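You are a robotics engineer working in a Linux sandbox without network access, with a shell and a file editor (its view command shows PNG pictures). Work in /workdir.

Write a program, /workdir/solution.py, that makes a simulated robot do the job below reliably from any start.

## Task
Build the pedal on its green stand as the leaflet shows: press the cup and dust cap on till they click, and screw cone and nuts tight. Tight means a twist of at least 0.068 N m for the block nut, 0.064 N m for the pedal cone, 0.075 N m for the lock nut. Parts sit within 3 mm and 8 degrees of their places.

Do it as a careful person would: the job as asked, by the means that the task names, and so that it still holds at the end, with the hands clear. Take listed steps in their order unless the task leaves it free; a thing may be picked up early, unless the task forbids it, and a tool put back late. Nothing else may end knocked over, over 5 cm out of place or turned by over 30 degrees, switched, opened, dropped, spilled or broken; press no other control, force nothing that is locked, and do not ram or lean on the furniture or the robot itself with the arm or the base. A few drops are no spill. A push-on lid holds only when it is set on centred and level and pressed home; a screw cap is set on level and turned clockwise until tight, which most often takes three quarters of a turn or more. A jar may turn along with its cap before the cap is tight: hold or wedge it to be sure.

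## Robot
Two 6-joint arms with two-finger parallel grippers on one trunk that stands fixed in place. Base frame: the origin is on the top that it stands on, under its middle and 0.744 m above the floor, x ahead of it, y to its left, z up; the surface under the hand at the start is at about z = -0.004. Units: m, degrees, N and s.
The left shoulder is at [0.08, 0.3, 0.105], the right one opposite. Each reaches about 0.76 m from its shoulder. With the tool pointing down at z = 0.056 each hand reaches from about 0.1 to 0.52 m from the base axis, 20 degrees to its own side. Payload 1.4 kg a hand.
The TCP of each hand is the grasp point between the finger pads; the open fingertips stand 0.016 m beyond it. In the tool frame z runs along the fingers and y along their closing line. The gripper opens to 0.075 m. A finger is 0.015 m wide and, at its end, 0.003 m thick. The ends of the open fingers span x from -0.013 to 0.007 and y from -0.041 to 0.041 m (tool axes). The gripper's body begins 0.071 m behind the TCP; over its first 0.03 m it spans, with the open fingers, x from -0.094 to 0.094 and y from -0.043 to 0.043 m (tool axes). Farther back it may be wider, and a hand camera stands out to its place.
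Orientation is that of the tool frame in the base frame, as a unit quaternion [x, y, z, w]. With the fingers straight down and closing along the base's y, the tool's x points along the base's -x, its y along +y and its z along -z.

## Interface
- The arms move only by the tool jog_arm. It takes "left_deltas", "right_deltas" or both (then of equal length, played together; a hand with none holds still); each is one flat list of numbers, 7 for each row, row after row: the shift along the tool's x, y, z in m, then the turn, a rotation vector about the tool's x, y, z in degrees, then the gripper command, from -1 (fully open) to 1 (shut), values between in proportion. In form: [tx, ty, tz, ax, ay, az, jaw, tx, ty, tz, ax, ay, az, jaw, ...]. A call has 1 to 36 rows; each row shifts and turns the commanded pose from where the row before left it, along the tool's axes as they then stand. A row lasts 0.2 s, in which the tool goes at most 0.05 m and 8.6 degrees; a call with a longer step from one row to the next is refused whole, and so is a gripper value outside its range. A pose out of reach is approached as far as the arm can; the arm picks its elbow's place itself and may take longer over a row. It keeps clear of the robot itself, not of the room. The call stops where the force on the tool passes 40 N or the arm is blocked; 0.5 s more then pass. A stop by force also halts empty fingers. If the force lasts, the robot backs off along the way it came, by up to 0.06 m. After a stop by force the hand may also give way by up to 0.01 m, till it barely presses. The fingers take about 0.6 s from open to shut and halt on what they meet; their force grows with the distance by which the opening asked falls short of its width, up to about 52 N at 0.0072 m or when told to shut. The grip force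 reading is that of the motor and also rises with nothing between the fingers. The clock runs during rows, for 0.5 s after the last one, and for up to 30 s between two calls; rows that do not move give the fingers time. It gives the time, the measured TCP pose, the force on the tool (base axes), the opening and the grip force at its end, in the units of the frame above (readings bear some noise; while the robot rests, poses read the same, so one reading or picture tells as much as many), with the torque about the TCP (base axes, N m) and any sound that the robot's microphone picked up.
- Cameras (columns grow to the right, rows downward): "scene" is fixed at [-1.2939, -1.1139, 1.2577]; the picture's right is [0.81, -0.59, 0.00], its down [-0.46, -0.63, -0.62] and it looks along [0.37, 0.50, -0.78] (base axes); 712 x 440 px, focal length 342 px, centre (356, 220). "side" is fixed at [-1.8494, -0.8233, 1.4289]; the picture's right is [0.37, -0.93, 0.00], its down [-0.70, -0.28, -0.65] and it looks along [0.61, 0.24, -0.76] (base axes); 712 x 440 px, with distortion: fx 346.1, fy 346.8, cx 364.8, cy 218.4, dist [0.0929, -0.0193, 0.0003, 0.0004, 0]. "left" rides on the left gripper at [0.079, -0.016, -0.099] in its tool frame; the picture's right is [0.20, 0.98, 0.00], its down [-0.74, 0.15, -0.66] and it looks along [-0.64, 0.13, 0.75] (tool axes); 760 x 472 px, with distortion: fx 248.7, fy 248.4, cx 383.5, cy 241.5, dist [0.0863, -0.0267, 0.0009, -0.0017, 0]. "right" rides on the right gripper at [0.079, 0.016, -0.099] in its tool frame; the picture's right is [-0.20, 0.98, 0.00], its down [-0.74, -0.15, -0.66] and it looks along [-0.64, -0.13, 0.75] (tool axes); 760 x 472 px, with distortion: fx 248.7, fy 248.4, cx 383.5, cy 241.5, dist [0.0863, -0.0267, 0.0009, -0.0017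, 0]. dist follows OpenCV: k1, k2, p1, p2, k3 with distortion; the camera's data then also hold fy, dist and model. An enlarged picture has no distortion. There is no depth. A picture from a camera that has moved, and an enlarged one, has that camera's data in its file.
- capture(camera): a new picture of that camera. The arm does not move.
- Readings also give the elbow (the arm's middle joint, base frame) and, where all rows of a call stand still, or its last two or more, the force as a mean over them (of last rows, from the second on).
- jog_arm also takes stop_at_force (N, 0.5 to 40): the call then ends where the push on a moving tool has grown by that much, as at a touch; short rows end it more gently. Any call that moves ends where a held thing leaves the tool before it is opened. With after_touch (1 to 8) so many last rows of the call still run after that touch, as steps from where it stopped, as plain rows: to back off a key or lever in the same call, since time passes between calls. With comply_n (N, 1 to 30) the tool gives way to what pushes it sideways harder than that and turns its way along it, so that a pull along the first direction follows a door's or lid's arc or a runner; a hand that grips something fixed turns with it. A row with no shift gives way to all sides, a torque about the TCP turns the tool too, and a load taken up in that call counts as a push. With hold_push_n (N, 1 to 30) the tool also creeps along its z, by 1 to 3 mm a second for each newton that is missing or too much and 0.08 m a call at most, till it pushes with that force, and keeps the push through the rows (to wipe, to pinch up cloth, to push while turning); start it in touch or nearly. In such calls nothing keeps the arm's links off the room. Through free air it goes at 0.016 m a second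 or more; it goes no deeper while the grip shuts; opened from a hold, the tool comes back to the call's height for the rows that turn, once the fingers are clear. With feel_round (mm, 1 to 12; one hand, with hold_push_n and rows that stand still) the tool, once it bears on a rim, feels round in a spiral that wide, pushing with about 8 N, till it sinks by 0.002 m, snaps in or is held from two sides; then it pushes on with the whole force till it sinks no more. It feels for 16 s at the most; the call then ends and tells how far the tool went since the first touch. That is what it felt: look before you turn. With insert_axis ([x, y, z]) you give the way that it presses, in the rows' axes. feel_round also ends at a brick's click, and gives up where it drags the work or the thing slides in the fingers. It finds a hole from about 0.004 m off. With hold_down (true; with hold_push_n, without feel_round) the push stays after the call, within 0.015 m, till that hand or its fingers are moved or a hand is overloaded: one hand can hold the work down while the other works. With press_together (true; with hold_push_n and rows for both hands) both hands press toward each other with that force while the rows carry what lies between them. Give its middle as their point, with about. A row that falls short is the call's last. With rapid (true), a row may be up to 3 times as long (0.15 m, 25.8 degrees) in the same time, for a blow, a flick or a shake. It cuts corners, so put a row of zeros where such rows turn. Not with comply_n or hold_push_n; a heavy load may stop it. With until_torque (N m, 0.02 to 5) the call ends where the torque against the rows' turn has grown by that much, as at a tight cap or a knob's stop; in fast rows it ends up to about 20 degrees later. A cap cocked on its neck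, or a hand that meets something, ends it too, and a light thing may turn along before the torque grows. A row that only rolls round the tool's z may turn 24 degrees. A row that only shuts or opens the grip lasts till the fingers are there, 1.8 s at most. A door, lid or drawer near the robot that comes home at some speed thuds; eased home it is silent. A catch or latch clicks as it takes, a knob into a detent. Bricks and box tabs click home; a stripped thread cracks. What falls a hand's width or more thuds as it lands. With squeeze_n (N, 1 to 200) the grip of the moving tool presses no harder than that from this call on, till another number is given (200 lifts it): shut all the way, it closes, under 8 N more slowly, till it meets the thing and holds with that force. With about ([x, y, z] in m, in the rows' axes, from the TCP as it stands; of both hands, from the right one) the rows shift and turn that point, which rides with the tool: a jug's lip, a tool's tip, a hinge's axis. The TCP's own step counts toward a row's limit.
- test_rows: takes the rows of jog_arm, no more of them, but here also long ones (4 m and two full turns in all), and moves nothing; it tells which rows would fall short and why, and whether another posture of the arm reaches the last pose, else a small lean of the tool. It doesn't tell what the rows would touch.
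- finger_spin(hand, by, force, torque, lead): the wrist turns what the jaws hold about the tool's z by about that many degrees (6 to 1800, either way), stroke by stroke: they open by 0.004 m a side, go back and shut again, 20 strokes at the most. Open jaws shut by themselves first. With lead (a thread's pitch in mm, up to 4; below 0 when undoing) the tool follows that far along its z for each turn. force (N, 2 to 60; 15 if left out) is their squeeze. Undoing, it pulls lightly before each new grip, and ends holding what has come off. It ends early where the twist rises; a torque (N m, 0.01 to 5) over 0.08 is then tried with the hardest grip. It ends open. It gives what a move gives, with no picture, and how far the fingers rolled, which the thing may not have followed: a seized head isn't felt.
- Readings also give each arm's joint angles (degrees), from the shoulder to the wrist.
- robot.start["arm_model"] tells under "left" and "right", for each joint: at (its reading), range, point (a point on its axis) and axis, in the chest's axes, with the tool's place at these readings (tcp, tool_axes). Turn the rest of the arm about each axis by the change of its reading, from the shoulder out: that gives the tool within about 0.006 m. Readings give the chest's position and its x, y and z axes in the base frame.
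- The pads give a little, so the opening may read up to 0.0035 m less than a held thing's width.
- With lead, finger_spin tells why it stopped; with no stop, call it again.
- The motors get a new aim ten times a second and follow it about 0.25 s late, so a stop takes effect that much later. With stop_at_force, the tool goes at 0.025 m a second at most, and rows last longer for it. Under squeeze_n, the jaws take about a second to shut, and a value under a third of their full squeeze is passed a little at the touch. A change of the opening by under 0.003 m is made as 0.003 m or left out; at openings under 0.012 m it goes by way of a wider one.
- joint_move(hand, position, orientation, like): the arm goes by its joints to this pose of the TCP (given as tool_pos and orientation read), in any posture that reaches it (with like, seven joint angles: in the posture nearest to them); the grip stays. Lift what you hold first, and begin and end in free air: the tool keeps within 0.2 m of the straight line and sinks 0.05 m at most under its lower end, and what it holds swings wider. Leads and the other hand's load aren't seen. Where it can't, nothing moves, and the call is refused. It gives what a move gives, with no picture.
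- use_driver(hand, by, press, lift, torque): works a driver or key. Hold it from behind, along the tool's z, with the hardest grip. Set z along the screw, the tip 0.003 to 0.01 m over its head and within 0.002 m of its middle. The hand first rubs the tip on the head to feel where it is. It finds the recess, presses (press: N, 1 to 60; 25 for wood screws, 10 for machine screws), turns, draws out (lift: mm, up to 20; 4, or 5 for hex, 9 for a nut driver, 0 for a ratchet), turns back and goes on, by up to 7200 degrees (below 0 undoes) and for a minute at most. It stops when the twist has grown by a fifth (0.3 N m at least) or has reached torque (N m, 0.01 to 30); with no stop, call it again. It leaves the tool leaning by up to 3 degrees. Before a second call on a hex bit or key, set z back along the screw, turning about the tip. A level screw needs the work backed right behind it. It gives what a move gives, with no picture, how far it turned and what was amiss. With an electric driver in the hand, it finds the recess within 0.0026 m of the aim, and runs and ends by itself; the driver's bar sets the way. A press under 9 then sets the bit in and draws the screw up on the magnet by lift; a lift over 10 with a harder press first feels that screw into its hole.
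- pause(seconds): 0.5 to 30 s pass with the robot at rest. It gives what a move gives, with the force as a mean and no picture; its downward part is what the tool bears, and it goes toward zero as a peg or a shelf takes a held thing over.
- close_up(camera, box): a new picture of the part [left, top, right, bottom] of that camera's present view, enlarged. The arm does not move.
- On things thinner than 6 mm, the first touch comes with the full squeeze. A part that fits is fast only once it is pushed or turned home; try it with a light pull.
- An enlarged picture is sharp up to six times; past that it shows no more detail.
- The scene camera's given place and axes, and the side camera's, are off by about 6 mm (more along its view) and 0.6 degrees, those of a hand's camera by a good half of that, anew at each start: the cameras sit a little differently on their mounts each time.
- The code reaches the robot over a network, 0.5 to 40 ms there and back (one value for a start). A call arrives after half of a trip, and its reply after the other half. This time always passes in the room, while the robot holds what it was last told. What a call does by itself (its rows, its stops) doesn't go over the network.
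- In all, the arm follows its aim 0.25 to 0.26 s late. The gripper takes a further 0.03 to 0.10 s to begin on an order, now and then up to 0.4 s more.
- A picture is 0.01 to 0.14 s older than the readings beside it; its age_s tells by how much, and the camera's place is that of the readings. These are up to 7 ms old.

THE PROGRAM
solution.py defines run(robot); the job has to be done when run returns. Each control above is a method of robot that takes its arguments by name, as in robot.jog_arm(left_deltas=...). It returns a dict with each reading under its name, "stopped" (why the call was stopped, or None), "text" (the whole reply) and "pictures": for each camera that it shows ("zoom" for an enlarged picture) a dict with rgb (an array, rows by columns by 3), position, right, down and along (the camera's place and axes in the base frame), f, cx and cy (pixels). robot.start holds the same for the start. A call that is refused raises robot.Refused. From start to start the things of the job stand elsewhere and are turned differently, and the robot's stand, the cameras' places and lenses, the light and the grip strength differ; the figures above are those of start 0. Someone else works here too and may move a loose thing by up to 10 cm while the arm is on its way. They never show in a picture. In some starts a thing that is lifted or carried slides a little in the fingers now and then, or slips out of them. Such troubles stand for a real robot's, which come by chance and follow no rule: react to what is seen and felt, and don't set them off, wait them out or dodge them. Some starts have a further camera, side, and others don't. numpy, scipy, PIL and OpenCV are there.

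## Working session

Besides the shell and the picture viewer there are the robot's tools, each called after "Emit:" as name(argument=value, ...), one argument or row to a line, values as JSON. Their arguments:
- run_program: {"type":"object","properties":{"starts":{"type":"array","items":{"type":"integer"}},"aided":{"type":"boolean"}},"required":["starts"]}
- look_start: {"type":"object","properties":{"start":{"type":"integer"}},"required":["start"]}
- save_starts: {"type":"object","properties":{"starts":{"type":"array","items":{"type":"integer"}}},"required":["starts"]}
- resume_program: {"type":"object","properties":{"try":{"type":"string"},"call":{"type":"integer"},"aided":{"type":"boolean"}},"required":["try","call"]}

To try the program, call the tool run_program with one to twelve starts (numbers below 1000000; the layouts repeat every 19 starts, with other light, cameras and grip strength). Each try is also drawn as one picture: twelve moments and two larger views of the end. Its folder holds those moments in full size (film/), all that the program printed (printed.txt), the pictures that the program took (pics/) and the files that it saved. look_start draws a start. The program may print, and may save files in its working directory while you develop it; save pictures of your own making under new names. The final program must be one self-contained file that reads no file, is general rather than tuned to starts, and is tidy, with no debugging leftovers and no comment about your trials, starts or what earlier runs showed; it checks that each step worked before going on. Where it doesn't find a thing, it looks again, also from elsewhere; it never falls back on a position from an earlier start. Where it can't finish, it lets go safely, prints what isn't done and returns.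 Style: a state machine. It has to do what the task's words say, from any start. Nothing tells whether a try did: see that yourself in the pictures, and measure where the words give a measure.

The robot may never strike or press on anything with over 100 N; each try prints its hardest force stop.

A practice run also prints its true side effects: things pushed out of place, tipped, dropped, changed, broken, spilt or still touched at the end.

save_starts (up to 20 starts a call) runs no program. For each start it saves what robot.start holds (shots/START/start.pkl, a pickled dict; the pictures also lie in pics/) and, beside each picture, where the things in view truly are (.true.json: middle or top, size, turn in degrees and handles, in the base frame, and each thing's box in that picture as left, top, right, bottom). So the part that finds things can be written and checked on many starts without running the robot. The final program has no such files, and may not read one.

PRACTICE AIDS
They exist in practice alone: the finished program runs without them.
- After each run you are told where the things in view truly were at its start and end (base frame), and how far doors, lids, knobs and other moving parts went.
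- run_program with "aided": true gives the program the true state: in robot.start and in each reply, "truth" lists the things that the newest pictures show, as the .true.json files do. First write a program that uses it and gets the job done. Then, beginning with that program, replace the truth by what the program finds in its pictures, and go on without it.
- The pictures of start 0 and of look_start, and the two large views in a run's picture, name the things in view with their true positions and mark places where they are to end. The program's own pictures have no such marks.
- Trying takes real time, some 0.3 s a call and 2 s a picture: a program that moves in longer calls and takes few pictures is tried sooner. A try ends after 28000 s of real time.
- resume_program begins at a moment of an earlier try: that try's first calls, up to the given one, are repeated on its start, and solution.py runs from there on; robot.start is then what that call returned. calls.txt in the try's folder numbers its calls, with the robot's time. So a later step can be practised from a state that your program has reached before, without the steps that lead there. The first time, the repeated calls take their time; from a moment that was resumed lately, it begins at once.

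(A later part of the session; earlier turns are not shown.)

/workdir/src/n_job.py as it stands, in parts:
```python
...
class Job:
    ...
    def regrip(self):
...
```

Emit:
run_program(
  starts=[22,28,51,37,19,20,24,25,30,33,34,26],
  aided=true,
)

```text
start 22: the program ran to its end; ended at 3669 s after 2411 calls; force stops 0; side effects: none; picture: runs/024_start22/film.png
truly, at the start (base frame, m): chrome barrel middle [0.38, 0.237, 0.044], turned -84.0 degrees; tread block middle [0.397, 0.283, 0.044], turned -32.0 degrees; tread block middle [0.239, 0.413, 0.032], turned 178.0 degrees; end plate middle [0.282, 0.262, 0.014], turned -84.0 degrees; ball cage middle [0.409, -0.046, 0.014], turned -84.0 degrees; block nut middle [0.297, 0.355, 0.014], turned -84.0 degrees; pedal cup middle [0.435, 0.062, 0.011], turned 106.0 degrees; pedal cone middle [0.415, -0.106, 0.014], turned -84.0 degrees; dust cap middle [0.529, -0.087, 0.005], turned 173.0 degrees; pedal stand middle [0.342, 0.118, 0.087], turned -84.0 degrees; rubber-block footpedal board middle [0.342, 0.118, 0.005], turned -84.0 degrees; leaflet middle [0.632, 0.047, 0.125], turned -87.0 degrees; green work shorts middle [0.315, 0.634, 0.026], its own corners (two of the hem, then the upper outer ends) [[0.32, 0.68, -0.007], [0.192, 0.658, -0.007], [0.204, 0.555, -0.002], [0.354, 0.544, -0.006]], the middle of its top edge [0.242, 0.606, -0.007], 18% lying open
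truly, at the end (base frame, m): chrome barrel middle [0.342, 0.118, 0.1], turned -90.0 degrees; tread block middle [0.34, 0.143, 0.1], turned -85.0 degrees; tread block middle [0.345, 0.091, 0.1], turned 8.0 degrees; end plate middle [0.342, 0.117, 0.141], turned -85.0 degrees; ball cage middle [0.342, 0.117, 0.147], turned -68.0 degrees; copper washer middle [0.342, 0.117, 0.159], turned -68.0 degrees; block nut middle [0.34, 0.143, 0.146], turned 10.0 degrees; block nut middle [0.345, 0.092, 0.146], turned 131.0 degrees; pedal cup middle [0.342, 0.118, 0.144], turned 157.0 degrees; pedal cone middle [0.342, 0.118, 0.154], turned -56.0 degrees; lock nut middle [0.342, 0.118, 0.164], turned -68.0 degrees; dust cap middle [0.529, -0.087, 0.005], turned 173.0 degrees; pedal stand middle [0.342, 0.118, 0.087], turned -84.0 degrees; rubber-block footpedal board middle [0.342, 0.118, 0.005], turned -84.0 degrees
The barrel is in place.
The tread block is in place.
The tread block is in place.
The end plate is in place.
The block nut is in place.
The block nut is in place.
The cup is in place.
PICK: the ball cage has moved
PICK: the ball cage has moved
The ball cage is in place.
The cone is in place.
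PICK: the left arm has fallen short
The washer is in place.
FIX: the left arm has fallen short
The lock nut is in place.
PICK: no arm can take the dust cap
PICK: no arm can take the dust cap
PICK: no arm can take the dust cap
PICK: no arm can take the dust cap
PICK: no arm can take the dust cap
PICK: no arm can take the dust cap
PICK: no arm can take the dust cap
PICK: no arm can take the dust cap
PICK: no arm can take the dust cap
PICK: no arm can take the dust cap
Not done: dust cap

start 28: the program ran to its end; ended at 3530 s after 2260 calls; force stops 0; side effects: none; picture: runs/024_start28/film.png
truly, at the start (base frame, m): chrome barrel middle [0.397, 0.157, 0.044], turned -95.0 degrees; tread block middle [0.251, 0.217, 0.044], turned -7.0 degrees; tread block middle [0.443, 0.317, 0.044], turned 170.0 degrees; end plate middle [0.306, 0.201, 0.014], turned -95.0 degrees; ball cage middle [0.371, -0.127, 0.014], turned -95.0 degrees; block nut middle [0.339, 0.288, 0.013], turned -95.0 degrees; block nut middle [0.289, 0.293, 0.013], turned -95.0 degrees; pedal cup middle [0.418, 0.0, 0.011], turned -135.0 degrees; pedal cone middle [0.365, -0.186, 0.013], turned -95.0 degrees; dust cap middle [0.321, -0.262, 0.004], turned 173.0 degrees; pedal stand middle [0.337, 0.047, 0.086], turned -95.0 degrees; rubber-block footpedal board middle [0.337, 0.047, 0.004], turned -95.0 degrees; green work shorts middle [0.41, 0.559, 0.025], its own corners (two of the hem, then the upper outer ends) [[0.425, 0.603, -0.007], [0.295, 0.606, -0.007], [0.286, 0.502, -0.003], [0.431, 0.463, -0.006]], the middle of its top edge [0.333, 0.546, -0.007], 18% lying open; leaflet middle [0.592, -0.004, 0.124], turned -101.0 degrees; nose spring middle [0.361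, -0.286, -0.264], turned -95.0 degrees; saddle spring middle [0.279, -0.274, -0.261], turned -95.0 degrees
truly, at the end (base frame, m): chrome barrel middle [0.337, 0.047, 0.1], turned -109.0 degrees; tread block middle [0.334, 0.021, 0.1], turned -6.0 degrees; tread block middle [0.339, 0.072, 0.1], turned 81.0 degrees; end plate middle [0.336, 0.047, 0.141], turned -96.0 degrees; copper washer middle [0.371, 0.057, 0.025], turned -39.0 degrees; block nut middle [0.339, 0.073, 0.146], turned -173.0 degrees; block nut middle [0.334, 0.021, 0.146], turned 114.0 degrees; pedal cup middle [0.337, 0.047, 0.144], turned -156.0 degrees; pedal cone middle [0.337, 0.047, 0.153], turned -51.0 degrees; lock nut middle [0.281, -0.119, 0.013], turned -95.0 degrees; dust cap middle [0.321, -0.262, 0.004], turned 173.0 degrees; pedal stand middle [0.337, 0.047, 0.086], turned -96.0 degrees; rubber-block footpedal board middle [0.337, 0.047, 0.004], turned -95.0 degrees
The barrel is in place.
The tread block is in place.
The tread block is in place.
The end plate is in place.
The block nut is in place.
FIX: the left arm has fallen short
The block nut is in place.
The cup is in place.
PICK: the ball cage has moved
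PICK: the ball cage has moved
PICK: the ball cage has moved
The ball cage is in place.
FIX: the fingers are not on the cone
FIX: the fingers are not on the cone
The cone is in place.
CHECK: the washer is not on the pedal
PICK: no arm can take the washer
PICK: no arm can take the washer
PICK: no arm can take the washer
PICK: no arm can take the washer
RECOVER: the left arm has fallen short
PICK: no arm can take the washer
PICK: no arm can take the washer
PICK: no arm can take the washer
PICK: no arm can take the washer
Not done: washer, lock nut, dust cap

start 51: the program ran to its end; ended at 2358 s after 1582 calls; force stops 0; side effects: none; picture: runs/024_start51/film.png
truly, at the start (base frame, m): chrome barrel middle [0.433, 0.164, 0.05], turned -128.0 degrees; tread block middle [0.47, 0.212, 0.05], turned -128.0 degrees; tread block middle [0.562, 0.335, 0.009], turned -37.0 degrees; end plate middle [0.379, 0.25, 0.02], turned -128.0 degrees; ball cage middle [0.26, -0.062, 0.02], turned -128.0 degrees; block nut middle [0.454, 0.306, 0.019], turned -128.0 degrees; block nut middle [0.414, 0.337, 0.019], turned -128.0 degrees; pedal cup middle [0.374, 0.015, 0.017], turned 63.0 degrees; pedal cone middle [0.223, -0.109, 0.019], turned -128.0 degrees; pedal stand middle [0.324, 0.104, 0.092], turned -128.0 degrees; rubber-block footpedal board middle [0.324, 0.104, 0.01], turned -128.0 degrees; leaflet middle [0.579, 0.018, 0.13], turned -119.0 degrees; green work shorts middle [0.659, 0.498, 0.031], its own corners (two of the hem, then the upper outer ends) [[0.695, 0.527, -0.001], [0.587, 0.599, -0.001], [0.524, 0.516, 0.003], [0.626, 0.405, 0.0]], the middle of its top edge [0.586, 0.527, -0.001], 18% lying open
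truly, at the end (base frame, m): chrome barrel middle [0.326, 0.106, 0.106], turned -142.0 degrees; tread block middle [0.343, 0.126, 0.106], turned -131.0 degrees; tread block middle [0.309, 0.086, 0.106], turned -130.0 degrees; end plate middle [0.326, 0.106, 0.147], turned -131.0 degrees; block nut middle [0.309, 0.086, 0.152], turned 96.0 degrees; block nut middle [0.343, 0.126, 0.151], turned -40.0 degrees; pedal cup middle [0.374, 0.014, 0.017], turned 63.0 degrees; pedal stand middle [0.326, 0.106, 0.092], turned -130.0 degrees; rubber-block footpedal board middle [0.324, 0.103, 0.01], turned -128.0 degrees
The barrel is in place.
The tread block is in place.
PICK: the tread block is not where it was
The tread block is in place.
The end plate is in place.
FIX: the left arm was stopped: stopped in row 4 (left hand): the held thing left the tool; the commanded pose is now the measured one
The block nut is in place.
The block nut is in place.
PICK: no arm can take the cup
PICK: no arm can take the cup
PICK: no arm can take the cup
PICK: no arm can take the cup
PICK: no arm can take the cup
PICK: no arm can take the cup
PICK: no arm can take the cup
PICK: no arm can take the cup
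PICK: no arm can take the cup
PICK: no arm can take the cup
Not done: cup, ball cage, cone, washer, lock nut, dust cap

start 37: the program ran to its end; ended at 3449 s after 2457 calls; force stops 0; side effects: none; picture: runs/024_start37/film.png
truly, at the start (base frame, m): chrome barrel middle [0.425, 0.106, 0.043], turned -98.0 degrees; tread block middle [0.272, 0.01, 0.043], turned 15.0 degrees; tread block middle [0.384, 0.322, 0.031], turned -137.0 degrees; end plate middle [0.336, 0.155, 0.013], turned -98.0 degrees; ball cage middle [0.383, -0.176, 0.013], turned -98.0 degrees; block nut middle [0.374, 0.24, 0.012], turned -98.0 degrees; block nut middle [0.325, 0.248, 0.012], turned -98.0 degrees; pedal cup middle [0.432, -0.06, 0.01], turned -96.0 degrees; pedal cone middle [0.375, -0.235, 0.013], turned -98.0 degrees; dust cap middle [0.331, -0.225, 0.016], turned 51.0 degrees; green work shorts middle [0.46, 0.507, 0.024], its own corners (two of the hem, then the upper outer ends) [[0.477, 0.55, -0.008], [0.347, 0.561, -0.008], [0.333, 0.457, -0.004], [0.476, 0.41, -0.007]], the middle of its top edge [0.382, 0.498, -0.008], 18% lying open; pedal stand middle [0.359, 0.0, 0.085], turned -98.0 degrees; rubber-block footpedal board middle [0.359, 0.0, 0.004], turned -98.0 degrees; leaflet middle [0.621, -0.013, 0.123], turned -108.0 degrees; saddle spring middle [0.284, -0.318, -0.262], turned -98.0 degrees; saddle spring middle [0.204, -0.306, -0.262], turned -98.0 degrees
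truly, at the end (base frame, m): chrome barrel middle [0.359, -0.001, 0.099], turned -100.0 degrees; tread block middle [0.355, -0.027, 0.099], turned 82.0 degrees; tread block middle [0.363, 0.025, 0.099], turned 74.0 degrees; end plate middle [0.359, 0.0, 0.14], turned -99.0 degrees; block nut middle [0.363, 0.025, 0.145], turned 139.0 degrees; block nut middle [0.355, -0.026, 0.145], turned -143.0 degrees; pedal cup middle [0.359, -0.001, 0.143], turned -114.0 degrees; dust cap middle [0.359, -0.001, 0.158], turned 101.0 degrees; pedal stand middle [0.359, -0.001, 0.085], turned -99.0 degrees; rubber-block footpedal board middle [0.359, 0.0, 0.004], turned -98.0 degrees; green work shorts middle [0.46, 0.507, 0.024], its own corners (two of the hem, then the upper outer ends) [[0.477, 0.55, -0.008], [0.347, 0.561, -0.008], [0.333, 0.457, -0.004], [0.476, 0.41, -0.007]], the middle of its top edge [0.382, 0.498, -0.008], 18% lying open
The barrel is in place.
The tread block is in place.
The tread block is in place.
The end plate is in place.
The block nut is in place.
The block nut is in place.
PUT_ON: the right arm was stopped: stopped in row 3 (right hand): the held thing left the tool; the commanded pose is now the measured one
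PUT_ON: the cup has slid in the fingers
PUT_ON: the right arm was stopped: stopped in row 3 (right hand): the held thing left the tool; the commanded pose is now the measured one
FIX: the cup has not gone home
The cup is in place.
PICK: the ball cage has moved
PICK: the ball cage has moved
PICK: the ball cage has moved
The ball cage is in place.
FIX: the fingers are not on the cone
FIX: the fingers are not on the cone
FIX: the fingers are not on the cone
FIX: the fingers are not on the cone
FIX: the fingers are not on the cone
FIX: the fingers are not on the cone
The cone is in place.
The washer is in place.
The lock nut is in place.
The dust cap is in place.
The pedal is built.

start 19: the program ran to its end; ended at 3802 s after 2853 calls; force stops 0; side effects: none; picture: runs/024_start19/film.png
truly, at the start (base frame, m): chrome barrel middle [0.477, 0.16, 0.045], turned -131.0 degrees; tread block middle [0.503, 0.237, 0.045], turned -54.0 degrees; tread block middle [0.622, 0.206, 0.033], turned -144.0 degrees; end plate middle [0.429, 0.249, 0.016], turned -131.0 degrees; ball cage middle [0.29, -0.055, 0.015], turned -131.0 degrees; block nut middle [0.507, 0.3, 0.015], turned -131.0 degrees; block nut middle [0.469, 0.333, 0.015], turned -131.0 degrees; pedal cup middle [0.409, 0.052, 0.012], turned -1.0 degrees; pedal cone middle [0.25, -0.1, 0.015], turned -131.0 degrees; dust cap middle [0.212, -0.184, 0.006], turned -3.0 degrees; pedal stand middle [0.364, 0.106, 0.088], turned -131.0 degrees; rubber-block footpedal board middle [0.364, 0.106, 0.006], turned -131.0 degrees; leaflet middle [0.522, -0.121, 0.126], turned -129.0 degrees; green work shorts middle [0.723, 0.478, 0.027], its own corners (two of the hem, then the upper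 outer ends) [[0.761, 0.506, -0.005], [0.657, 0.584, -0.005], [0.589, 0.505, -0.001], [0.684, 0.388, -0.004]], the middle of its top edge [0.653, 0.513, -0.005], 18% lying open
truly, at the end (base frame, m): chrome barrel middle [0.364, 0.105, 0.101], turned -154.0 degrees; tread block middle [0.382, 0.124, 0.101], turned -41.0 degrees; tread block middle [0.347, 0.086, 0.101], turned -134.0 degrees; end plate middle [0.364, 0.106, 0.143], turned -132.0 degrees; block nut middle [0.347, 0.086, 0.147], turned 20.0 degrees; block nut middle [0.381, 0.125, 0.147], turned -1.0 degrees; pedal cup middle [0.364, 0.106, 0.146], turned 1.0 degrees; dust cap middle [0.364, 0.106, 0.161], turned 57.0 degrees; pedal stand middle [0.364, 0.106, 0.088], turned -132.0 degrees; rubber-block footpedal board middle [0.364, 0.106, 0.006], turned -131.0 degrees; leaflet middle [0.522, -0.121, 0.126], turned -129.0 degrees
The barrel is in place.
The tread block is in place.
The tread block is in place.
The end plate is in place.
PUT_ON: the left arm cannot reach
REGRIP: the left arm cannot reach
PUT_ON: the left arm cannot reach
PUT_ON: the block nut has slid in the fingers
FIX: the fingers are not on the block nut
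FIX: the fingers are not on the block nut
The block nut is in place.
FIX: the fingers are not on the block nut
FIX: the fingers are not on the block nut
The block nut is in place.
PICK: the fingers missed the cup
PICK: the cup has moved
The cup is in place.
The ball cage is in place.
The cone is in place.
The washer is in place.
FIX: the fingers are not on the lock nut
FIX: the left arm was stopped: stopped in row 4 (left hand): the held thing left the tool; the commanded pose is now the measured one
The lock nut is in place.
The dust cap is in place.
The pedal is built.

start 20: the program ran to its end; ended at 3067 s after 2389 calls; force stops 0; side effects: none; picture: runs/024_start20/film.png
truly, at the start (base frame, m): chrome barrel middle [0.472, 0.167, 0.05], turned -132.0 degrees; tread block middle [0.251, 0.126, 0.05], turned 143.0 degrees; tread block middle [0.514, 0.403, 0.038], turned -154.0 degrees; end plate middle [0.425, 0.257, 0.02], turned -132.0 degrees; ball cage middle [0.281, -0.044, 0.02], turned -132.0 degrees; block nut middle [0.504, 0.307, 0.02], turned -132.0 degrees; block nut middle [0.467, 0.34, 0.02], turned -132.0 degrees; pedal cup middle [0.424, 0.036, 0.017], turned -12.0 degrees; pedal cone middle [0.241, -0.089, 0.02], turned -132.0 degrees; dust cap middle [0.124, -0.118, 0.011], turned 42.0 degrees; pedal stand middle [0.358, 0.115, 0.093], turned -132.0 degrees; rubber-block footpedal board middle [0.358, 0.115, 0.011], turned -132.0 degrees; leaflet middle [0.556, -0.057, 0.131], turned -125.0 degrees; green work shorts middle [0.724, 0.481, 0.032], its own corners (two of the hem, then the upper outer ends) [[0.762, 0.508, 0.0], [0.66, 0.588, 0.0], [0.59, 0.51, 0.004], [0.683, 0.391, 0.0]], the middle of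 its top edge [0.654, 0.516, 0.0], 18% lying open; sprung saddle board middle [0.343, 0.129, -0.276], turned -132.0 degrees
truly, at the end (base frame, m): chrome barrel middle [0.358, 0.115, 0.106], turned -158.0 degrees; tread block middle [0.376, 0.134, 0.106], turned 137.0 degrees; tread block middle [0.34, 0.096, 0.106], turned -132.0 degrees; end plate middle [0.359, 0.116, 0.147], turned -133.0 degrees; ball cage middle [0.358, 0.115, 0.153], turned -98.0 degrees; copper washer middle [0.359, 0.116, 0.166], turned -123.0 degrees; block nut middle [0.341, 0.096, 0.152], turned 154.0 degrees; block nut middle [0.376, 0.135, 0.152], turned 137.0 degrees; pedal cup middle [0.358, 0.115, 0.15], turned -70.0 degrees; lock nut middle [0.358, 0.115, 0.17], turned -135.0 degrees; dust cap middle [0.358, 0.115, 0.165], turned 117.0 degrees; pedal stand middle [0.358, 0.115, 0.093], turned -133.0 degrees; rubber-block footpedal board middle [0.358, 0.115, 0.011], turned -132.0 degrees; leaflet middle [0.556, -0.057, 0.131], turned -125.0 degrees
The barrel is in place.
The tread block is in place.
The tread block is in place.
The end plate is in place.
FIX: the fingers are not on the block nut
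The block nut is in place.
The block nut is in place.
The cup is in place.
The ball cage is in place.
The cone is in place.
The washer is in place.
The lock nut is in place.
The dust cap is in place.
The pedal is built.

start 24: the program ran to its end; ended at 2941 s after 2189 calls; force stops 0; side effects: none; picture: runs/024_start24/film.png
truly, at the start (base frame, m): chrome barrel middle [0.47, 0.156, 0.051], turned -125.0 degrees; tread block middle [0.518, 0.156, 0.051], turned 11.0 degrees; tread block middle [0.602, 0.317, 0.039], turned -49.0 degrees; end plate middle [0.412, 0.239, 0.021], turned -125.0 degrees; ball cage middle [0.305, -0.077, 0.021], turned -125.0 degrees; block nut middle [0.485, 0.298, 0.02], turned -125.0 degrees; block nut middle [0.444, 0.327, 0.02], turned -125.0 degrees; pedal cup middle [0.473, 0.06, 0.018], turned 65.0 degrees; pedal cone middle [0.27, -0.125, 0.02], turned -125.0 degrees; dust cap middle [0.192, -0.123, 0.024], turned 140.0 degrees; pedal stand middle [0.362, 0.091, 0.093], turned -125.0 degrees; rubber-block footpedal board middle [0.362, 0.091, 0.011], turned -125.0 degrees; leaflet middle [0.546, -0.129, 0.131], turned -124.0 degrees; green work shorts middle [0.682, 0.497, 0.032], its own corners (two of the hem, then the upper outer ends) [[0.717, 0.528, 0.0], [0.607, 0.596, 0.0], [0.547, 0.51, 0.004], [0.653, 0.403, 0.001]], the middle of its top edge [0.609, 0.524, 0.0], 18% lying open; nose spring middle [0.216, -0.21, -0.257], turned -125.0 degrees; spring cup middle [0.257, -0.153, -0.275], turned -125.0 degrees
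truly, at the end (base frame, m): chrome barrel middle [0.363, 0.09, 0.107], turned -135.0 degrees; tread block middle [0.347, 0.069, 0.107], turned 54.0 degrees; tread block middle [0.378, 0.111, 0.107], turned -126.0 degrees; end plate middle [0.362, 0.09, 0.148], turned -126.0 degrees; block nut middle [0.348, 0.069, 0.153], turned 114.0 degrees; block nut middle [0.378, 0.111, 0.153], turned 5.0 degrees; pedal cup middle [0.363, 0.09, 0.151], turned 45.0 degrees; dust cap middle [0.363, 0.09, 0.166], turned 171.0 degrees; pedal stand middle [0.363, 0.09, 0.093], turned -126.0 degrees; rubber-block footpedal board middle [0.363, 0.09, 0.011], turned -125.0 degrees; leaflet middle [0.546, -0.129, 0.131], turned -124.0 degrees
The barrel is in place.
The tread block is in place.
The tread block is in place.
The end plate is in place.
The block nut is in place.
The block nut is in place.
The cup is in place.
The ball cage is in place.
The cone is in place.
The washer is in place.
The lock nut is in place.
The dust cap is in place.
The pedal is built.

start 25: the program ran to its end; ended at 2188 s after 1542 calls; force stops 0; side effects: rp cage is still touched; picture: runs/024_start25/film.png
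truly, at the start (base frame, m): chrome barrel middle [0.431, 0.17, 0.045], turned -95.0 degrees; tread block middle [0.362, 0.144, 0.045], turned -4.0 degrees; tread block middle [0.223, 0.311, 0.007], turned -94.0 degrees; end plate middle [0.339, 0.213, 0.015], turned -95.0 degrees; ball cage middle [0.408, -0.114, 0.015], turned -95.0 degrees; block nut middle [0.371, 0.3, 0.014], turned -95.0 degrees; block nut middle [0.322, 0.304, 0.014], turned -95.0 degrees; pedal cup middle [0.456, -0.037, 0.011], turned 5.0 degrees; pedal cone middle [0.403, -0.174, 0.014], turned -95.0 degrees; dust cap middle [0.335, -0.215, 0.018], turned 175.0 degrees; pedal stand middle [0.372, 0.06, 0.087], turned -95.0 degrees; rubber-block footpedal board middle [0.372, 0.06, 0.005], turned -95.0 degrees; green work shorts middle [0.439, 0.572, 0.026], its own corners (two of the hem, then the upper outer ends) [[0.453, 0.617, -0.006], [0.324, 0.618, -0.006], [0.316, 0.514, -0.002], [0.462, 0.477, -0.005]], the middle of its top edge [0.362, 0.558, -0.006], 18% lying open; leaflet middle [0.635, -0.035, 0.125], turned -90.0 degrees
truly, at the end (base frame, m): chrome barrel middle [0.372, 0.059, 0.1], turned -96.0 degrees; tread block middle [0.374, 0.085, 0.1], turned -8.0 degrees; tread block middle [0.37, 0.033, 0.1], turned -5.0 degrees; end plate middle [0.372, 0.059, 0.142], turned -95.0 degrees; copper washer middle [0.323, -0.047, 0.015], turned -95.0 degrees; block nut middle [0.374, 0.085, 0.146], turned 157.0 degrees; block nut middle [0.37, 0.034, 0.146], turned 163.0 degrees; pedal cup middle [0.372, 0.06, 0.145], turned 23.0 degrees; pedal cone middle [0.404, -0.174, 0.014], turned -95.0 degrees; lock nut middle [0.319, -0.107, 0.014], turned -95.0 degrees; dust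 cap middle [0.335, -0.215, 0.018], turned 175.0 degrees; pedal stand middle [0.372, 0.06, 0.087], turned -95.0 degrees; rubber-block footpedal board middle [0.372, 0.06, 0.005], turned -95.0 degrees
The barrel is in place.
The tread block is in place.
The tread block is in place.
The end plate is in place.
The block nut is in place.
FIX: the left arm cannot reach
The block nut is in place.
The cup is in place.
PICK: the ball cage has moved
PUT_ON: the left arm cannot reach
PUT_ON: the ball cage has slid in the fingers
REGRIP: the ball cage cannot be regripped
REGRIP: the ball cage cannot be regripped
REGRIP: the ball cage cannot be regripped
REGRIP: the ball cage cannot be regripped
REGRIP: the ball cage cannot be regripped
REGRIP: the ball cage cannot be regripped
REGRIP: the ball cage cannot be regripped
Not done: ball cage, cone, washer, lock nut, dust cap

start 30: the program ran to its end; ended at 3732 s after 2697 calls; force stops 0; side effects: none; picture: runs/024_start30/film.png
truly, at the start (base frame, m): chrome barrel middle [0.48, 0.168, 0.047], turned -140.0 degrees; tread block middle [0.318, 0.2, 0.047], turned -75.0 degrees; tread block middle [0.614, 0.316, 0.035], turned 111.0 degrees; end plate middle [0.445, 0.263, 0.017], turned -140.0 degrees; block nut middle [0.529, 0.303, 0.016], turned -140.0 degrees; block nut middle [0.497, 0.341, 0.016], turned -140.0 degrees; pedal cup middle [0.38, 0.027, 0.014], turned 136.0 degrees; dust cap middle [0.195, -0.166, 0.008], turned 0.0 degrees; pedal stand middle [0.36, 0.132, 0.089], turned -140.0 degrees; rubber-block footpedal board middle [0.36, 0.132, 0.007], turned -140.0 degrees; leaflet middle [0.512, -0.118, 0.127], turned -138.0 degrees; green work shorts middle [0.769, 0.447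, 0.028], its own corners (two of the hem, then the upper outer ends) [[0.811, 0.469, -0.004], [0.72, 0.561, -0.004], [0.641, 0.493, 0.0], [0.718, 0.364, -0.003]], the middle of its top edge [0.705, 0.491, -0.004], 18% lying open; sprung saddle board middle [0.347, 0.147, -0.28], turned -140.0 degrees
truly, at the end (base frame, m): chrome barrel middle [0.351, 0.163, 0.103], turned -112.0 degrees; tread block middle [0.36, 0.187, 0.103], turned -35.0 degrees; tread block middle [0.341, 0.139, 0.103], turned 159.0 degrees; end plate middle [0.351, 0.163, 0.144], turned 68.0 degrees; block nut middle [0.342, 0.139, 0.149], turned 104.0 degrees; block nut middle [0.361, 0.188, 0.149], turned 52.0 degrees; pedal cup middle [0.351, 0.164, 0.147], turned 142.0 degrees; lock nut middle [0.351, 0.164, 0.166], turned -114.0 degrees; dust cap middle [0.351, 0.164, 0.162], turned -98.0 degrees; pedal stand middle [0.351, 0.164, 0.089], turned -111.0 degrees; rubber-block footpedal board middle [0.35, 0.142, 0.007], turned -142.0 degrees; leaflet middle [0.512, -0.118, 0.127], turned -138.0 degrees
The barrel is in place.
The tread block is in place.
The tread block is in place.
The end plate is in place.
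FIX: the fingers are not on the block nut
FIX: the left arm has fallen short
FIX: the fingers are not on the block nut
FIX: the left arm has fallen short
FIX: the fingers are not on the block nut
FIX: the block nut does not show on the pedal
FIX: the left arm was stopped: stopped in row 4 (left hand): the held thing left the tool; the commanded pose is now the measured one
The block nut is in place.
FIX: the fingers are not on the block nut
FIX: the left arm has fallen short
FIX: the left arm has fallen short
The block nut is in place.
The cup is in place.
The ball cage is in place.
The cone is in place.
PICK: the left arm was stopped: stopped in row 7 (left hand): the held thing left the tool; the commanded pose is now the measured one
PICK: the fingers missed the washer
The washer is in place.
PICK: the lock nut is not where it was
The lock nut is in place.
FIX: the fingers are not on the dust cap
The dust cap is in place.
The pedal is built.

start 33: the program ran to its end; ended at 594 s after 386 calls; force stops 0; side effects: none; picture: runs/024_start33/film.png
truly, at the start (base frame, m): chrome barrel middle [0.479, 0.146, 0.051], turned -143.0 degrees; tread block middle [0.269, 0.153, 0.051], turned 163.0 degrees; tread block middle [0.633, 0.121, 0.012], turned 30.0 degrees; end plate middle [0.45, 0.243, 0.021], turned -143.0 degrees; block nut middle [0.537, 0.277, 0.02], turned -143.0 degrees; block nut middle [0.507, 0.317, 0.02], turned -143.0 degrees; dust cap middle [0.256, -0.121, 0.011], turned 26.0 degrees; pedal stand middle [0.357, 0.117, 0.093], turned -143.0 degrees; rubber-block footpedal board middle [0.357, 0.117, 0.011], turned -143.0 degrees; leaflet middle [0.519, -0.096, 0.131], turned -141.0 degrees; green work shorts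 middle [0.785, 0.406, 0.032], its own corners (two of the hem, then the upper outer ends) [[0.828, 0.425, 0.0], [0.743, 0.523, 0.0], [0.66, 0.46, 0.004], [0.729, 0.326, 0.001]], the middle of its top edge [0.724, 0.454, 0.0], 18% lying open; sprung saddle board middle [0.345, 0.133, -0.276], turned -143.0 degrees
truly, at the end (base frame, m): chrome barrel middle [0.357, 0.116, 0.107], turned -140.0 degrees; tread block middle [0.377, 0.133, 0.107], turned 128.0 degrees; tread block middle [0.633, 0.121, 0.012], turned 30.0 degrees; end plate middle [0.45, 0.243, 0.021], turned -143.0 degrees; ball cage middle [0.251, -0.025, 0.021], turned -143.0 degrees; block nut middle [0.537, 0.277, 0.02], turned -143.0 degrees; pedal cup middle [0.344, -0.019, 0.017], turned 22.0 degrees; pedal cone middle [0.203, -0.061, 0.02], turned -143.0 degrees; lock nut middle [0.197, 0.047, 0.02], turned -143.0 degrees; dust cap middle [0.256, -0.121, 0.011], turned 26.0 degrees; pedal stand middle [0.357, 0.117, 0.093], turned -143.0 degrees; rubber-block footpedal board middle [0.357, 0.117, 0.011], turned -143.0 degrees; leaflet middle [0.519, -0.096, 0.131], turned -141.0 degrees
The barrel is in place.
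The tread block is in place.
PICK: no arm can take the tread block
PICK: no arm can take the tread block
PICK: no arm can take the tread block
PICK: no arm can take the tread block
PICK: no arm can take the tread block
PICK: no arm can take the tread block
PICK: no arm can take the tread block
PICK: no arm can take the tread block
PICK: no arm can take the tread block
PICK: no arm can take the tread block
Not done: tread block, end plate, block nut, block nut, cup, ball cage, cone, washer, lock nut, dust cap

start 34: the program ran to its end; ended at 1878 s after 1357 calls; force stops 0; side effects: none; picture: runs/024_start34/film.png
truly, at the start (base frame, m): chrome barrel middle [0.415, 0.18, 0.049], turned -125.0 degrees; tread block middle [0.454, 0.154, 0.049], turned 72.0 degrees; tread block middle [0.333, 0.37, 0.037], turned 73.0 degrees; end plate middle [0.357, 0.263, 0.019], turned -125.0 degrees; block nut middle [0.43, 0.323, 0.019], turned -125.0 degrees; block nut middle [0.389, 0.351, 0.019], turned -125.0 degrees; pedal cup middle [0.427, 0.042, 0.004], turned 40.0 degrees; dust cap middle [0.262, -0.205, 0.01], turned 68.0 degrees; pedal stand middle [0.308, 0.115, 0.092], turned -125.0 degrees; rubber-block footpedal board middle [0.308, 0.115, 0.01], turned -125.0 degrees; leaflet middle [0.507, -0.062, 0.13], turned -129.0 degrees; green work shorts middle [0.626, 0.522, 0.031], its own corners (two of the hem, then the upper outer ends) [[0.661, 0.553, -0.001], [0.55, 0.621, -0.001], [0.49, 0.535, 0.003], [0.597, 0.429, -0.001]], the middle of its top edge [0.552, 0.549, -0.001], 18% lying open
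truly, at the end (base frame, m): chrome barrel middle [0.308, 0.115, 0.105], turned -134.0 degrees; tread block middle [0.323, 0.136, 0.105], turned 53.0 degrees; tread block middle [0.293, 0.093, 0.105], turned 54.0 degrees; end plate middle [0.308, 0.114, 0.146], turned -124.0 degrees; ball cage middle [0.251, -0.053, 0.019], turned -125.0 degrees; block nut middle [0.293, 0.094, 0.151], turned 64.0 degrees; block nut middle [0.323, 0.136, 0.151], turned 118.0 degrees; pedal cup middle [0.427, 0.042, 0.004], turned 40.0 degrees; pedal cone middle [0.217, -0.102, 0.019], turned -125.0 degrees; dust cap middle [0.262, -0.205, 0.01], turned 68.0 degrees; pedal stand middle [0.308, 0.115, 0.092], turned -125.0 degrees; rubber-block footpedal board middle [0.308, 0.115, 0.01], turned -125.0 degrees; leaflet middle [0.507, -0.062, 0.13], turned -129.0 degrees
The barrel is in place.
PICK: the tread block is not where it was
The tread block is in place.
PUT_ON: the tread block does not slide down
The tread block is in place.
The end plate is in place.
The block nut is in place.
FIX: the left arm has fallen short
The block nut is in place.
PICK: no arm can take the cup
PICK: no arm can take the cup
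PICK: no arm can take the cup
PICK: no arm can take the cup
PICK: no arm can take the cup
PICK: no arm can take the cup
PICK: no arm can take the cup
PICK: no arm can take the cup
PICK: no arm can take the cup
PICK: no arm can take the cup
Not done: cup, ball cage, cone, washer, lock nut, dust cap

start 26: the program ran to its end; ended at 3626 s after 2740 calls; force stops 0; side effects: none; picture: runs/024_start26/film.png
truly, at the start (base frame, m): chrome barrel middle [0.426, 0.172, 0.044], turned -122.0 degrees; tread block middle [0.261, 0.186, 0.044], turned 52.0 degrees; tread block middle [0.524, 0.282, 0.044], turned 127.0 degrees; end plate middle [0.363, 0.252, 0.014], turned -122.0 degrees; ball cage middle [0.277, -0.071, 0.014], turned -122.0 degrees; block nut middle [0.431, 0.315, 0.013], turned -122.0 degrees; block nut middle [0.389, 0.341, 0.013], turned -122.0 degrees; pedal cup middle [0.361, -0.009, 0.011], turned -24.0 degrees; pedal cone middle [0.245, -0.122, 0.014], turned -122.0 degrees; dust cap middle [0.064, -0.152, 0.005], turned -72.0 degrees; pedal stand middle [0.323, 0.1, 0.086], turned -122.0 degrees; rubber-block footpedal board middle [0.323, 0.1, 0.005], turned -122.0 degrees; green work shorts middle [0.615, 0.527, 0.025], its own corners (two of the hem, then the upper outer ends) [[0.647, 0.56, -0.007], [0.533, 0.62, -0.007], [0.479, 0.531, -0.002], [0.592, 0.431, -0.006]], the middle of its top edge [0.54, 0.549, -0.007], 18% lying open; leaflet middle [0.531, -0.046, 0.125], turned -119.0 degrees
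truly, at the end (base frame, m): chrome barrel middle [0.315, 0.096, 0.1], turned -109.0 degrees; tread block middle [0.305, 0.072, 0.1], turned 69.0 degrees; tread block middle [0.324, 0.12, 0.1], turned 69.0 degrees; end plate middle [0.315, 0.096, 0.141], turned -111.0 degrees; copper washer middle [0.315, 0.096, 0.159], turned -129.0 degrees; block nut middle [0.306, 0.072, 0.146], turned 130.0 degrees; block nut middle [0.324, 0.121, 0.146], turned -21.0 degrees; pedal cup middle [0.315, 0.096, 0.144], turned -8.0 degrees; pedal cone middle [0.315, 0.096, 0.154], turned -65.0 degrees; lock nut middle [0.315, 0.096, 0.164], turned -66.0 degrees; dust cap middle [0.315, 0.096, 0.159], turned -172.0 degrees; pedal stand middle [0.315, 0.096, 0.086], turned -111.0 degrees; rubber-block footpedal board middle [0.324, 0.1, 0.005], turned -122.0 degrees; leaflet middle [0.531, -0.046, 0.125], turned -119.0 degrees
The barrel is in place.
The tread block is in place.
The tread block is in place.
The end plate is in place.
FIX: the block nut does not show on the pedal
FIX: the left arm has fallen short
The block nut is in place.
PUT_ON: the left arm has fallen short
PUT_ON: the block nut has slid in the fingers
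The block nut is in place.
The cup is in place.
The ball cage is in place.
The cone is in place.
The washer is in place.
The lock nut is in place.
PICK: the dust cap is not where it was
The dust cap is in place.
The pedal is built.
```

```bash
cd /workdir
cd dev; ./st '024_start24' '024_start30' '024_start26' '024_start37' | cut -c1-420
```

```text
# 024_start24
barrel  set_u155 find51 pick29 put_o51 check0 [210 286s 470w 57c p78]
tread block  pick48 put_o50 check0 [303 384s 666w 71c p107]
tread block  pick53 put_o46 check0 [391 483s 878w 86c p131]
end plate  pick45 put_o0 regri62 put_o67 check0 [533 657s 1230w 122c p169]
block nut  pick38 put_o37 check0 fix411 [847 1143s 2857w 151c p227]
block nut  pick51 put_o35 check0 fix325 [1111 1554s 4095w 179c p278]
cup  pick60 put_o53 check0 fix!snap 54 [1271 1721s 4423w 204c p327]
ball cage  pick45 put_o41 check12 [1358 1819s 4579w 222c p350]
cone  pick59 put_o66 check0 fix324 [1665 2268s 5707w 255c p412]
washer  pick51 put_o49 check0 [1767 2368s 5882w 274c p443]
lock nut  pick44 put_o31 check0 fix320 [2014 2763s 6994w 305c p492]
dust cap  pick48 put_o66 check0 fix!snap 49 [2179 2926s 7235w 328c p533]
 finis15 <END p533> [2189 2941s 7246w 328c p533]
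# 024_start30
barrel  set_u165 find68 pick59 put_o44 check0 [256 336s 529w 58c p92]
tread block  pick57 put_o53 check1 [349 447s 730w 76c p117]
tread block  pick66 put_o62 check0 [457 575s 978w 93c p144]
end plate  pick62 put_o0 regri55 put_o60 check0 [596 752s 1312w 126c p182]
block nut  pick54 put_o35 check0 fix130 <the fingers are not on the block nut p216> recov6 check0 fix9 <the left arm has fallen short p217> recov11 check0 fix121 <the fingers are not on the block nut p231> recov6 check0 fix10 <the left arm has fallen short p232> recov5 check0 fix125 <the fingers are not on the block nut p246> recov21 check1 fix91 <the block nut does not show on the pedal p266> recov7 check0 fix!left 
block nut  pick51 put_o52 check0 fix173 <the fingers are not on the block nut p333> recov6 check0 fix123 <the left arm has fallen short p345> recov16 check0 fix78 <the left arm has fallen short p357> recov6 check0 fix92 [1519 2112s 5237w 239c p371]
cup  pick45 put_o49 check0 fix!snap 41 [1648 2247s 5480w 258c p409]
ball cage  pick35 put_o86 check13 [1767 2381s 5719w 282c p441]
cone  pick41 put_o39 check0 fix343 [2028 2804s 6872w 314c p496]
washer  pick!left 51 <the left arm was stopped: stopped in row 7 (left hand): the held thing left p502> recov7 find10 pick53 <the fingers missed the washer p511> recov17 pick49 put_o51 check0 [2227 3042s 7241w 353c p541]
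lock nut  pick18 <the lock nut is not where it was p543> recov4 find7 pick35 put_o45 check0 fix329 [2496 3480s 8350w 392c p594]
dust cap  pick44 put_o0 regri55 put_o59 check0 fix34 <the fingers are not on the dust cap p635> recov5 check0 fix!snap 41 [2687 3718s 8791w 444c p642]
 finis14 <END p642> [2697 3732s 8803w 444c p642]
# 024_start26
barrel  set_u152 find112 pick50 put_o45 check0 [245 359s 572w 77c p88]
tread block  pick50 put_o50 check0 [335 459s 765w 90c p114]
tread block  pick38 put_o45 check0 [399 542s 960w 106c p134]
end plate  pick53 put_o0 regri60 put_o84 check0 [580 739s 1328w 136c p181]
block nut  pick49 put_o48 check0 fix229 <the block nut does not show on the pedal p234> recov7 check9 fix33 <the left arm has fallen short p239> recov16 check0 fix228 [996 1358s 3367w 180c p264]
block nut  pick49 put_o114 <the left arm has fallen short p309> recov4 put_o14 <the block nut has slid in the fingers p310> recov21 put_o53 check0 fix351 [1441 1964s 5012w 238c p360]
cup  pick46 put_o86 check0 fix!snap 50 [1617 2146s 5307w 260c p402]
ball cage  pick31 put_o40 check16 [1691 2233s 5459w 278c p426]
cone  pick56 put_o43 check0 fix342 [1970 2674s 6685w 309c p479]
washer  pick38 put_o53 check0 [2062 2765s 6884w 331c p514]
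lock nut  pick39 put_o46 check0 fix341 [2327 3191s 7911w 368c p566]
dust cap  pick28 <the dust cap is not where it was p569> recov8 find!test_rows left hand would fall short: row 2, 3, 4, 5, 6, 7, 8, 9, !test_rows left hand would fall short: row 2, 3, 4, 5, 6, 7, 8, 9, !test_rows left hand would fall short: row 2, 3, 4, 5, 6, 7 (row 2 !test_rows left hand would fall short: row 2, 3, 4, 5, 6, 7, 8, 9, !test_rows left hand would fall short: row 1, 2, 3, 4, 5, 6 (row 1 !test_rows uld fa
 finis14 <END p662> [2740 3626s 9155w 451c p662]
# 024_start37
barrel  set_u163 find93 pick52 put_o45 check0 [241 353s 547w 68c p82]
tread block  pick55 put_o57 check0 [336 465s 754w 84c p108]
tread block  pick43 put_o53 check0 [424 561s 946w 100c p135]
end plate  pick44 put_o!test_rows : the arm would meet the other arm; short by 0.009 m an !test_rows : the arm would meet the other arm; short by 0.015 m an !test_rows : the arm would meet the other arm; short by 0.009 m an !test_rows : the arm would meet the other arm; short by 0.015 m an !test_rows 3: the arm would meet the other arm; short by 0.01 m an 50 check0 [523 655s 1132w 114c p167]
block nut  pick43 put_o41 check0 fix357 [805 1096s 2674w 142c p222]
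block nut  pick49 put_o35 check0 fix403 [1121 1583s 4172w 180c p285]
cup  pick44 put_o!left 47 <the right arm was stopped: stopped in row 3 (right hand): the held thing le p306> recov5 put_o11 <the cup has slid in the fingers p307> recov19 put_o!left 68 <the right arm was stopped: stopped in row 3 (right hand): the held thing le p331> recov7 find0 check0 fix55 <the cup has not gone home p341> recov5 check0 fix!snap 41 [1395 1885s 4790w 222c p348]
ball cage  pick21 <the ball cage has moved p350> recov8 pick19 <the ball cage has moved p352> recov15 pick20 <the ball cage has moved p355> recov8 pick37 put_o45 check13 [1511 2071s 5013w 264c p379]
cone  pick42 put_o42 check0 fix297 <the fingers are not on the cone p430> recov7 check0 fix39 <the fingers are not on the cone p438> recov10 check0 fix48 <the fingers are not on the cone p449> recov7 check0 fix35 <the fingers are not on the cone p457> recov6 check2 fix52 <the fingers are not on the cone p468> recov24 check0 fix47 <the fingers are not on the cone p480> recov6 check1 fix68 [2001 2804s 7176w 347c p494]
washer  pick42 put_o43 check0 [2071 2889s 7324w 364c p516]
lock nut  pick39 put_o49 check0 fix304 [2308 3281s 8650w 403c p568]
dust cap  pick40 put_o60 check0 fix!snap 54 [2447 3435s 8994w 430c p608]
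 finis14 <END p608> [2457 3449s 9006w 431c p608]
```

```bash
cd /workdir/dev; cat sc; for s in 19 20 28 37 30; do echo "# $s"; grep -E '^  (shut|turned)|SETBACK FIX|turning' ../runs/024_start$s/log.txt | awk '/SETBACK/{print p3" | "p2" | "p1" => "$0; p1=p2=p3=""; next} /turning/{t=$0; next} {p3=p2;p2=p1;p1=sprintf("%s %s w%.1f F%.0f %s",$1,$2,$3*1000,$4,substr($5,1,5))}' | sed 's/SETBACK FIX Setback//' | cut -c1-220; done
```

```text
#!/bin/bash
# sc RUN: one line per stroke
awk '/^  at /{gsub(/[\[\]]/," "); z=$4; y=$9} /^  shut/{printf "\nz%.1f y%d | %d w%.1f g%d :",z,y,$2,$3*1000,$4} /^  turned/{printf " %.1f/%d/%d",$3*1000,$4,$5*100} /!!|==|turning|pressing/{printf "\n%s",substr($0,1,150)}' /workdir/runs/$1/log.txt; echo
# 19
turned 78 w8.8 F30 0.11 | turned 58 w8.8 F29 0.13 | shut 111 w0.0 F0  => [911 1212s 2614w 170c p258] ('the fingers are not on the block nut')
turned 79 w8.8 F31 0.12 | turned 58 w2.8 F0 0.08 | shut 168 w0.0 F0  => [986 1323s 2899w 182c p273] ('the fingers are not on the block nut')
shut 163 w10.5 F20  | turned 23 w9.5 F16 0.07 | shut 163 w16.4 F9  => [1371 1860s 4333w 221c p356] ('the fingers are not on the block nut')
 |  | shut 163 w16.4 F7  => [1395 1893s 4382w 226c p363] ('the fingers are not on the block nut')
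shut 164 w14.3 F15  | turned 34 w14.7 F14 0.12 | shut 164 w14.7 F14  => [2454 3328s 8076w 377c p604] ('the fingers are not on the lock nut')
turned 59 w11.2 F23 0.13 | turned 39 w11.2 F23 0.21 | shut 159 w11.2 F23  => [2581 3515s 8627w 388c p623] ('the left arm was stopped: stopped in row 4 (left hand): the held thing left the tool; the commanded pose is now 
# 20
shut 179 w9.7 F13  | turned 59 w9.7 F12 0.14 | shut 179 w17.2 F12  => [909 1089s 2319w 154c p276] ('the fingers are not on the block nut')
# 28
turned -19 w9.6 F11 0.09 | shut 116 w9.6 F11  | turned -19 w9.6 F11 0.1 => [921 1276s 2912w 172c p251] ('the left arm has fallen short')
turned 1 w13.3 F22 0.09 | turned -19 w13.3 F22 0.08 | shut 102 w20.2 F27  => [1587 2253s 5004w 283c p390] ('the fingers are not on the cone')
turned 22 w13.3 F23 0.21 | turned 1 w14.1 F28 0.34 | shut 74 w20.3 F27  => [1633 2314s 5179w 289c p400] ('the fingers are not on the cone')
# 37
turned 75 w9.2 F30 0.2 | turned 54 w9.2 F30 0.14 | turned 34 w9.5 F32 0.313 => [1350 1839s 4709w 216c p341] ('the cup has not gone home')
turned 53 w13.2 F22 0.16 | turned 33 w13.2 F22 0.216 | shut 94 w17.0 F27  => [1745 2452s 6258w 293c p430] ('the fingers are not on the cone')
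 |  | shut 94 w16.8 F27  => [1775 2498s 6408w 299c p438] ('the fingers are not on the cone')
shut 94 w13.2 F21  | turned 73 w14.5 F28 0.33 | shut 87 w20.3 F26  => [1821 2556s 6588w 308c p449] ('the fingers are not on the cone')
 |  | shut 88 w20.3 F22  => [1853 2598s 6681w 314c p457] ('the fingers are not on the cone')
shut 88 w13.5 F23  | turned 67 w15.0 F28 0.26 | shut 87 w20.3 F22  => [1901 2658s 6837w 322c p468] ('the fingers are not on the cone')
shut 88 w13.2 F23  | turned 68 w14.5 F29 0.3 | shut 88 w20.3 F22  => [1946 2729s 7002w 334c p480] ('the fingers are not on the cone')
# 30
shut 175 w9.5 F11  | turned 60 w9.5 F11 0.08 | shut 175 w17.1 F12  => [754 971s 1891w 144c p216] ('the fingers are not on the block nut')
 |  |  => [764 986s 1917w 146c p217] ('the left arm has fallen short')
shut 175 w9.9 F8  | turned 60 w9.9 F8 0.05 | shut 175 w17.5 F10  => [848 1118s 2371w 154c p231] ('the fingers are not on the block nut')
 |  |  => [858 1134s 2396w 156c p232] ('the left arm has fallen short')
turned 80 w9.1 F30 0.09 | turned 60 w9.1 F30 0.1 | shut 128 w0.0 F19  => [945 1264s 2880w 163c p246] ('the fingers are not on the block nut')
turned 101 w9.1 F32 0.07 | turned 80 w9.1 F31 0.11 | turned 60 w9.1 F31 0.14 => [1028 1377s 3175w 173c p266] ('the block nut does not show on the pedal')
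 | shut 131 w9.1 F23  | turned 109 w9.5 F25 0.19 => [1070 1427s 3315w 177c p274] ('the left arm was stopped: stopped in row 4 (left hand): the held thing left the tool; the commanded pose is now the measured one')
shut 181 w9.5 F15  | turned 36 w9.5 F14 0.09 | shut 181 w17.1 F10  => [1312 1791s 4219w 213c p333] ('the fingers are not on the block nut')
turned 75 w9.1 F29 0.09 | turned 55 w9.1 F29 0.1 | turned 36 w9.1 F29 0.11 => [1390 1920s 4668w 221c p345] ('the left arm has fallen short')
turned 45 w9.1 F28 0.1 | turned 25 w9.1 F28 0.09 | turned 5 w9.1 F28 0.08 => [1454 2014s 4903w 230c p357] ('the left arm has fallen short')
turned 106 w12.5 F28 0.12 | turned 86 w11.4 F22 0.22 | turned 66 w12.5 F29 0.256 => [2643 3672s 8682w 439c p635] ('the fingers are not on the dust cap')
```

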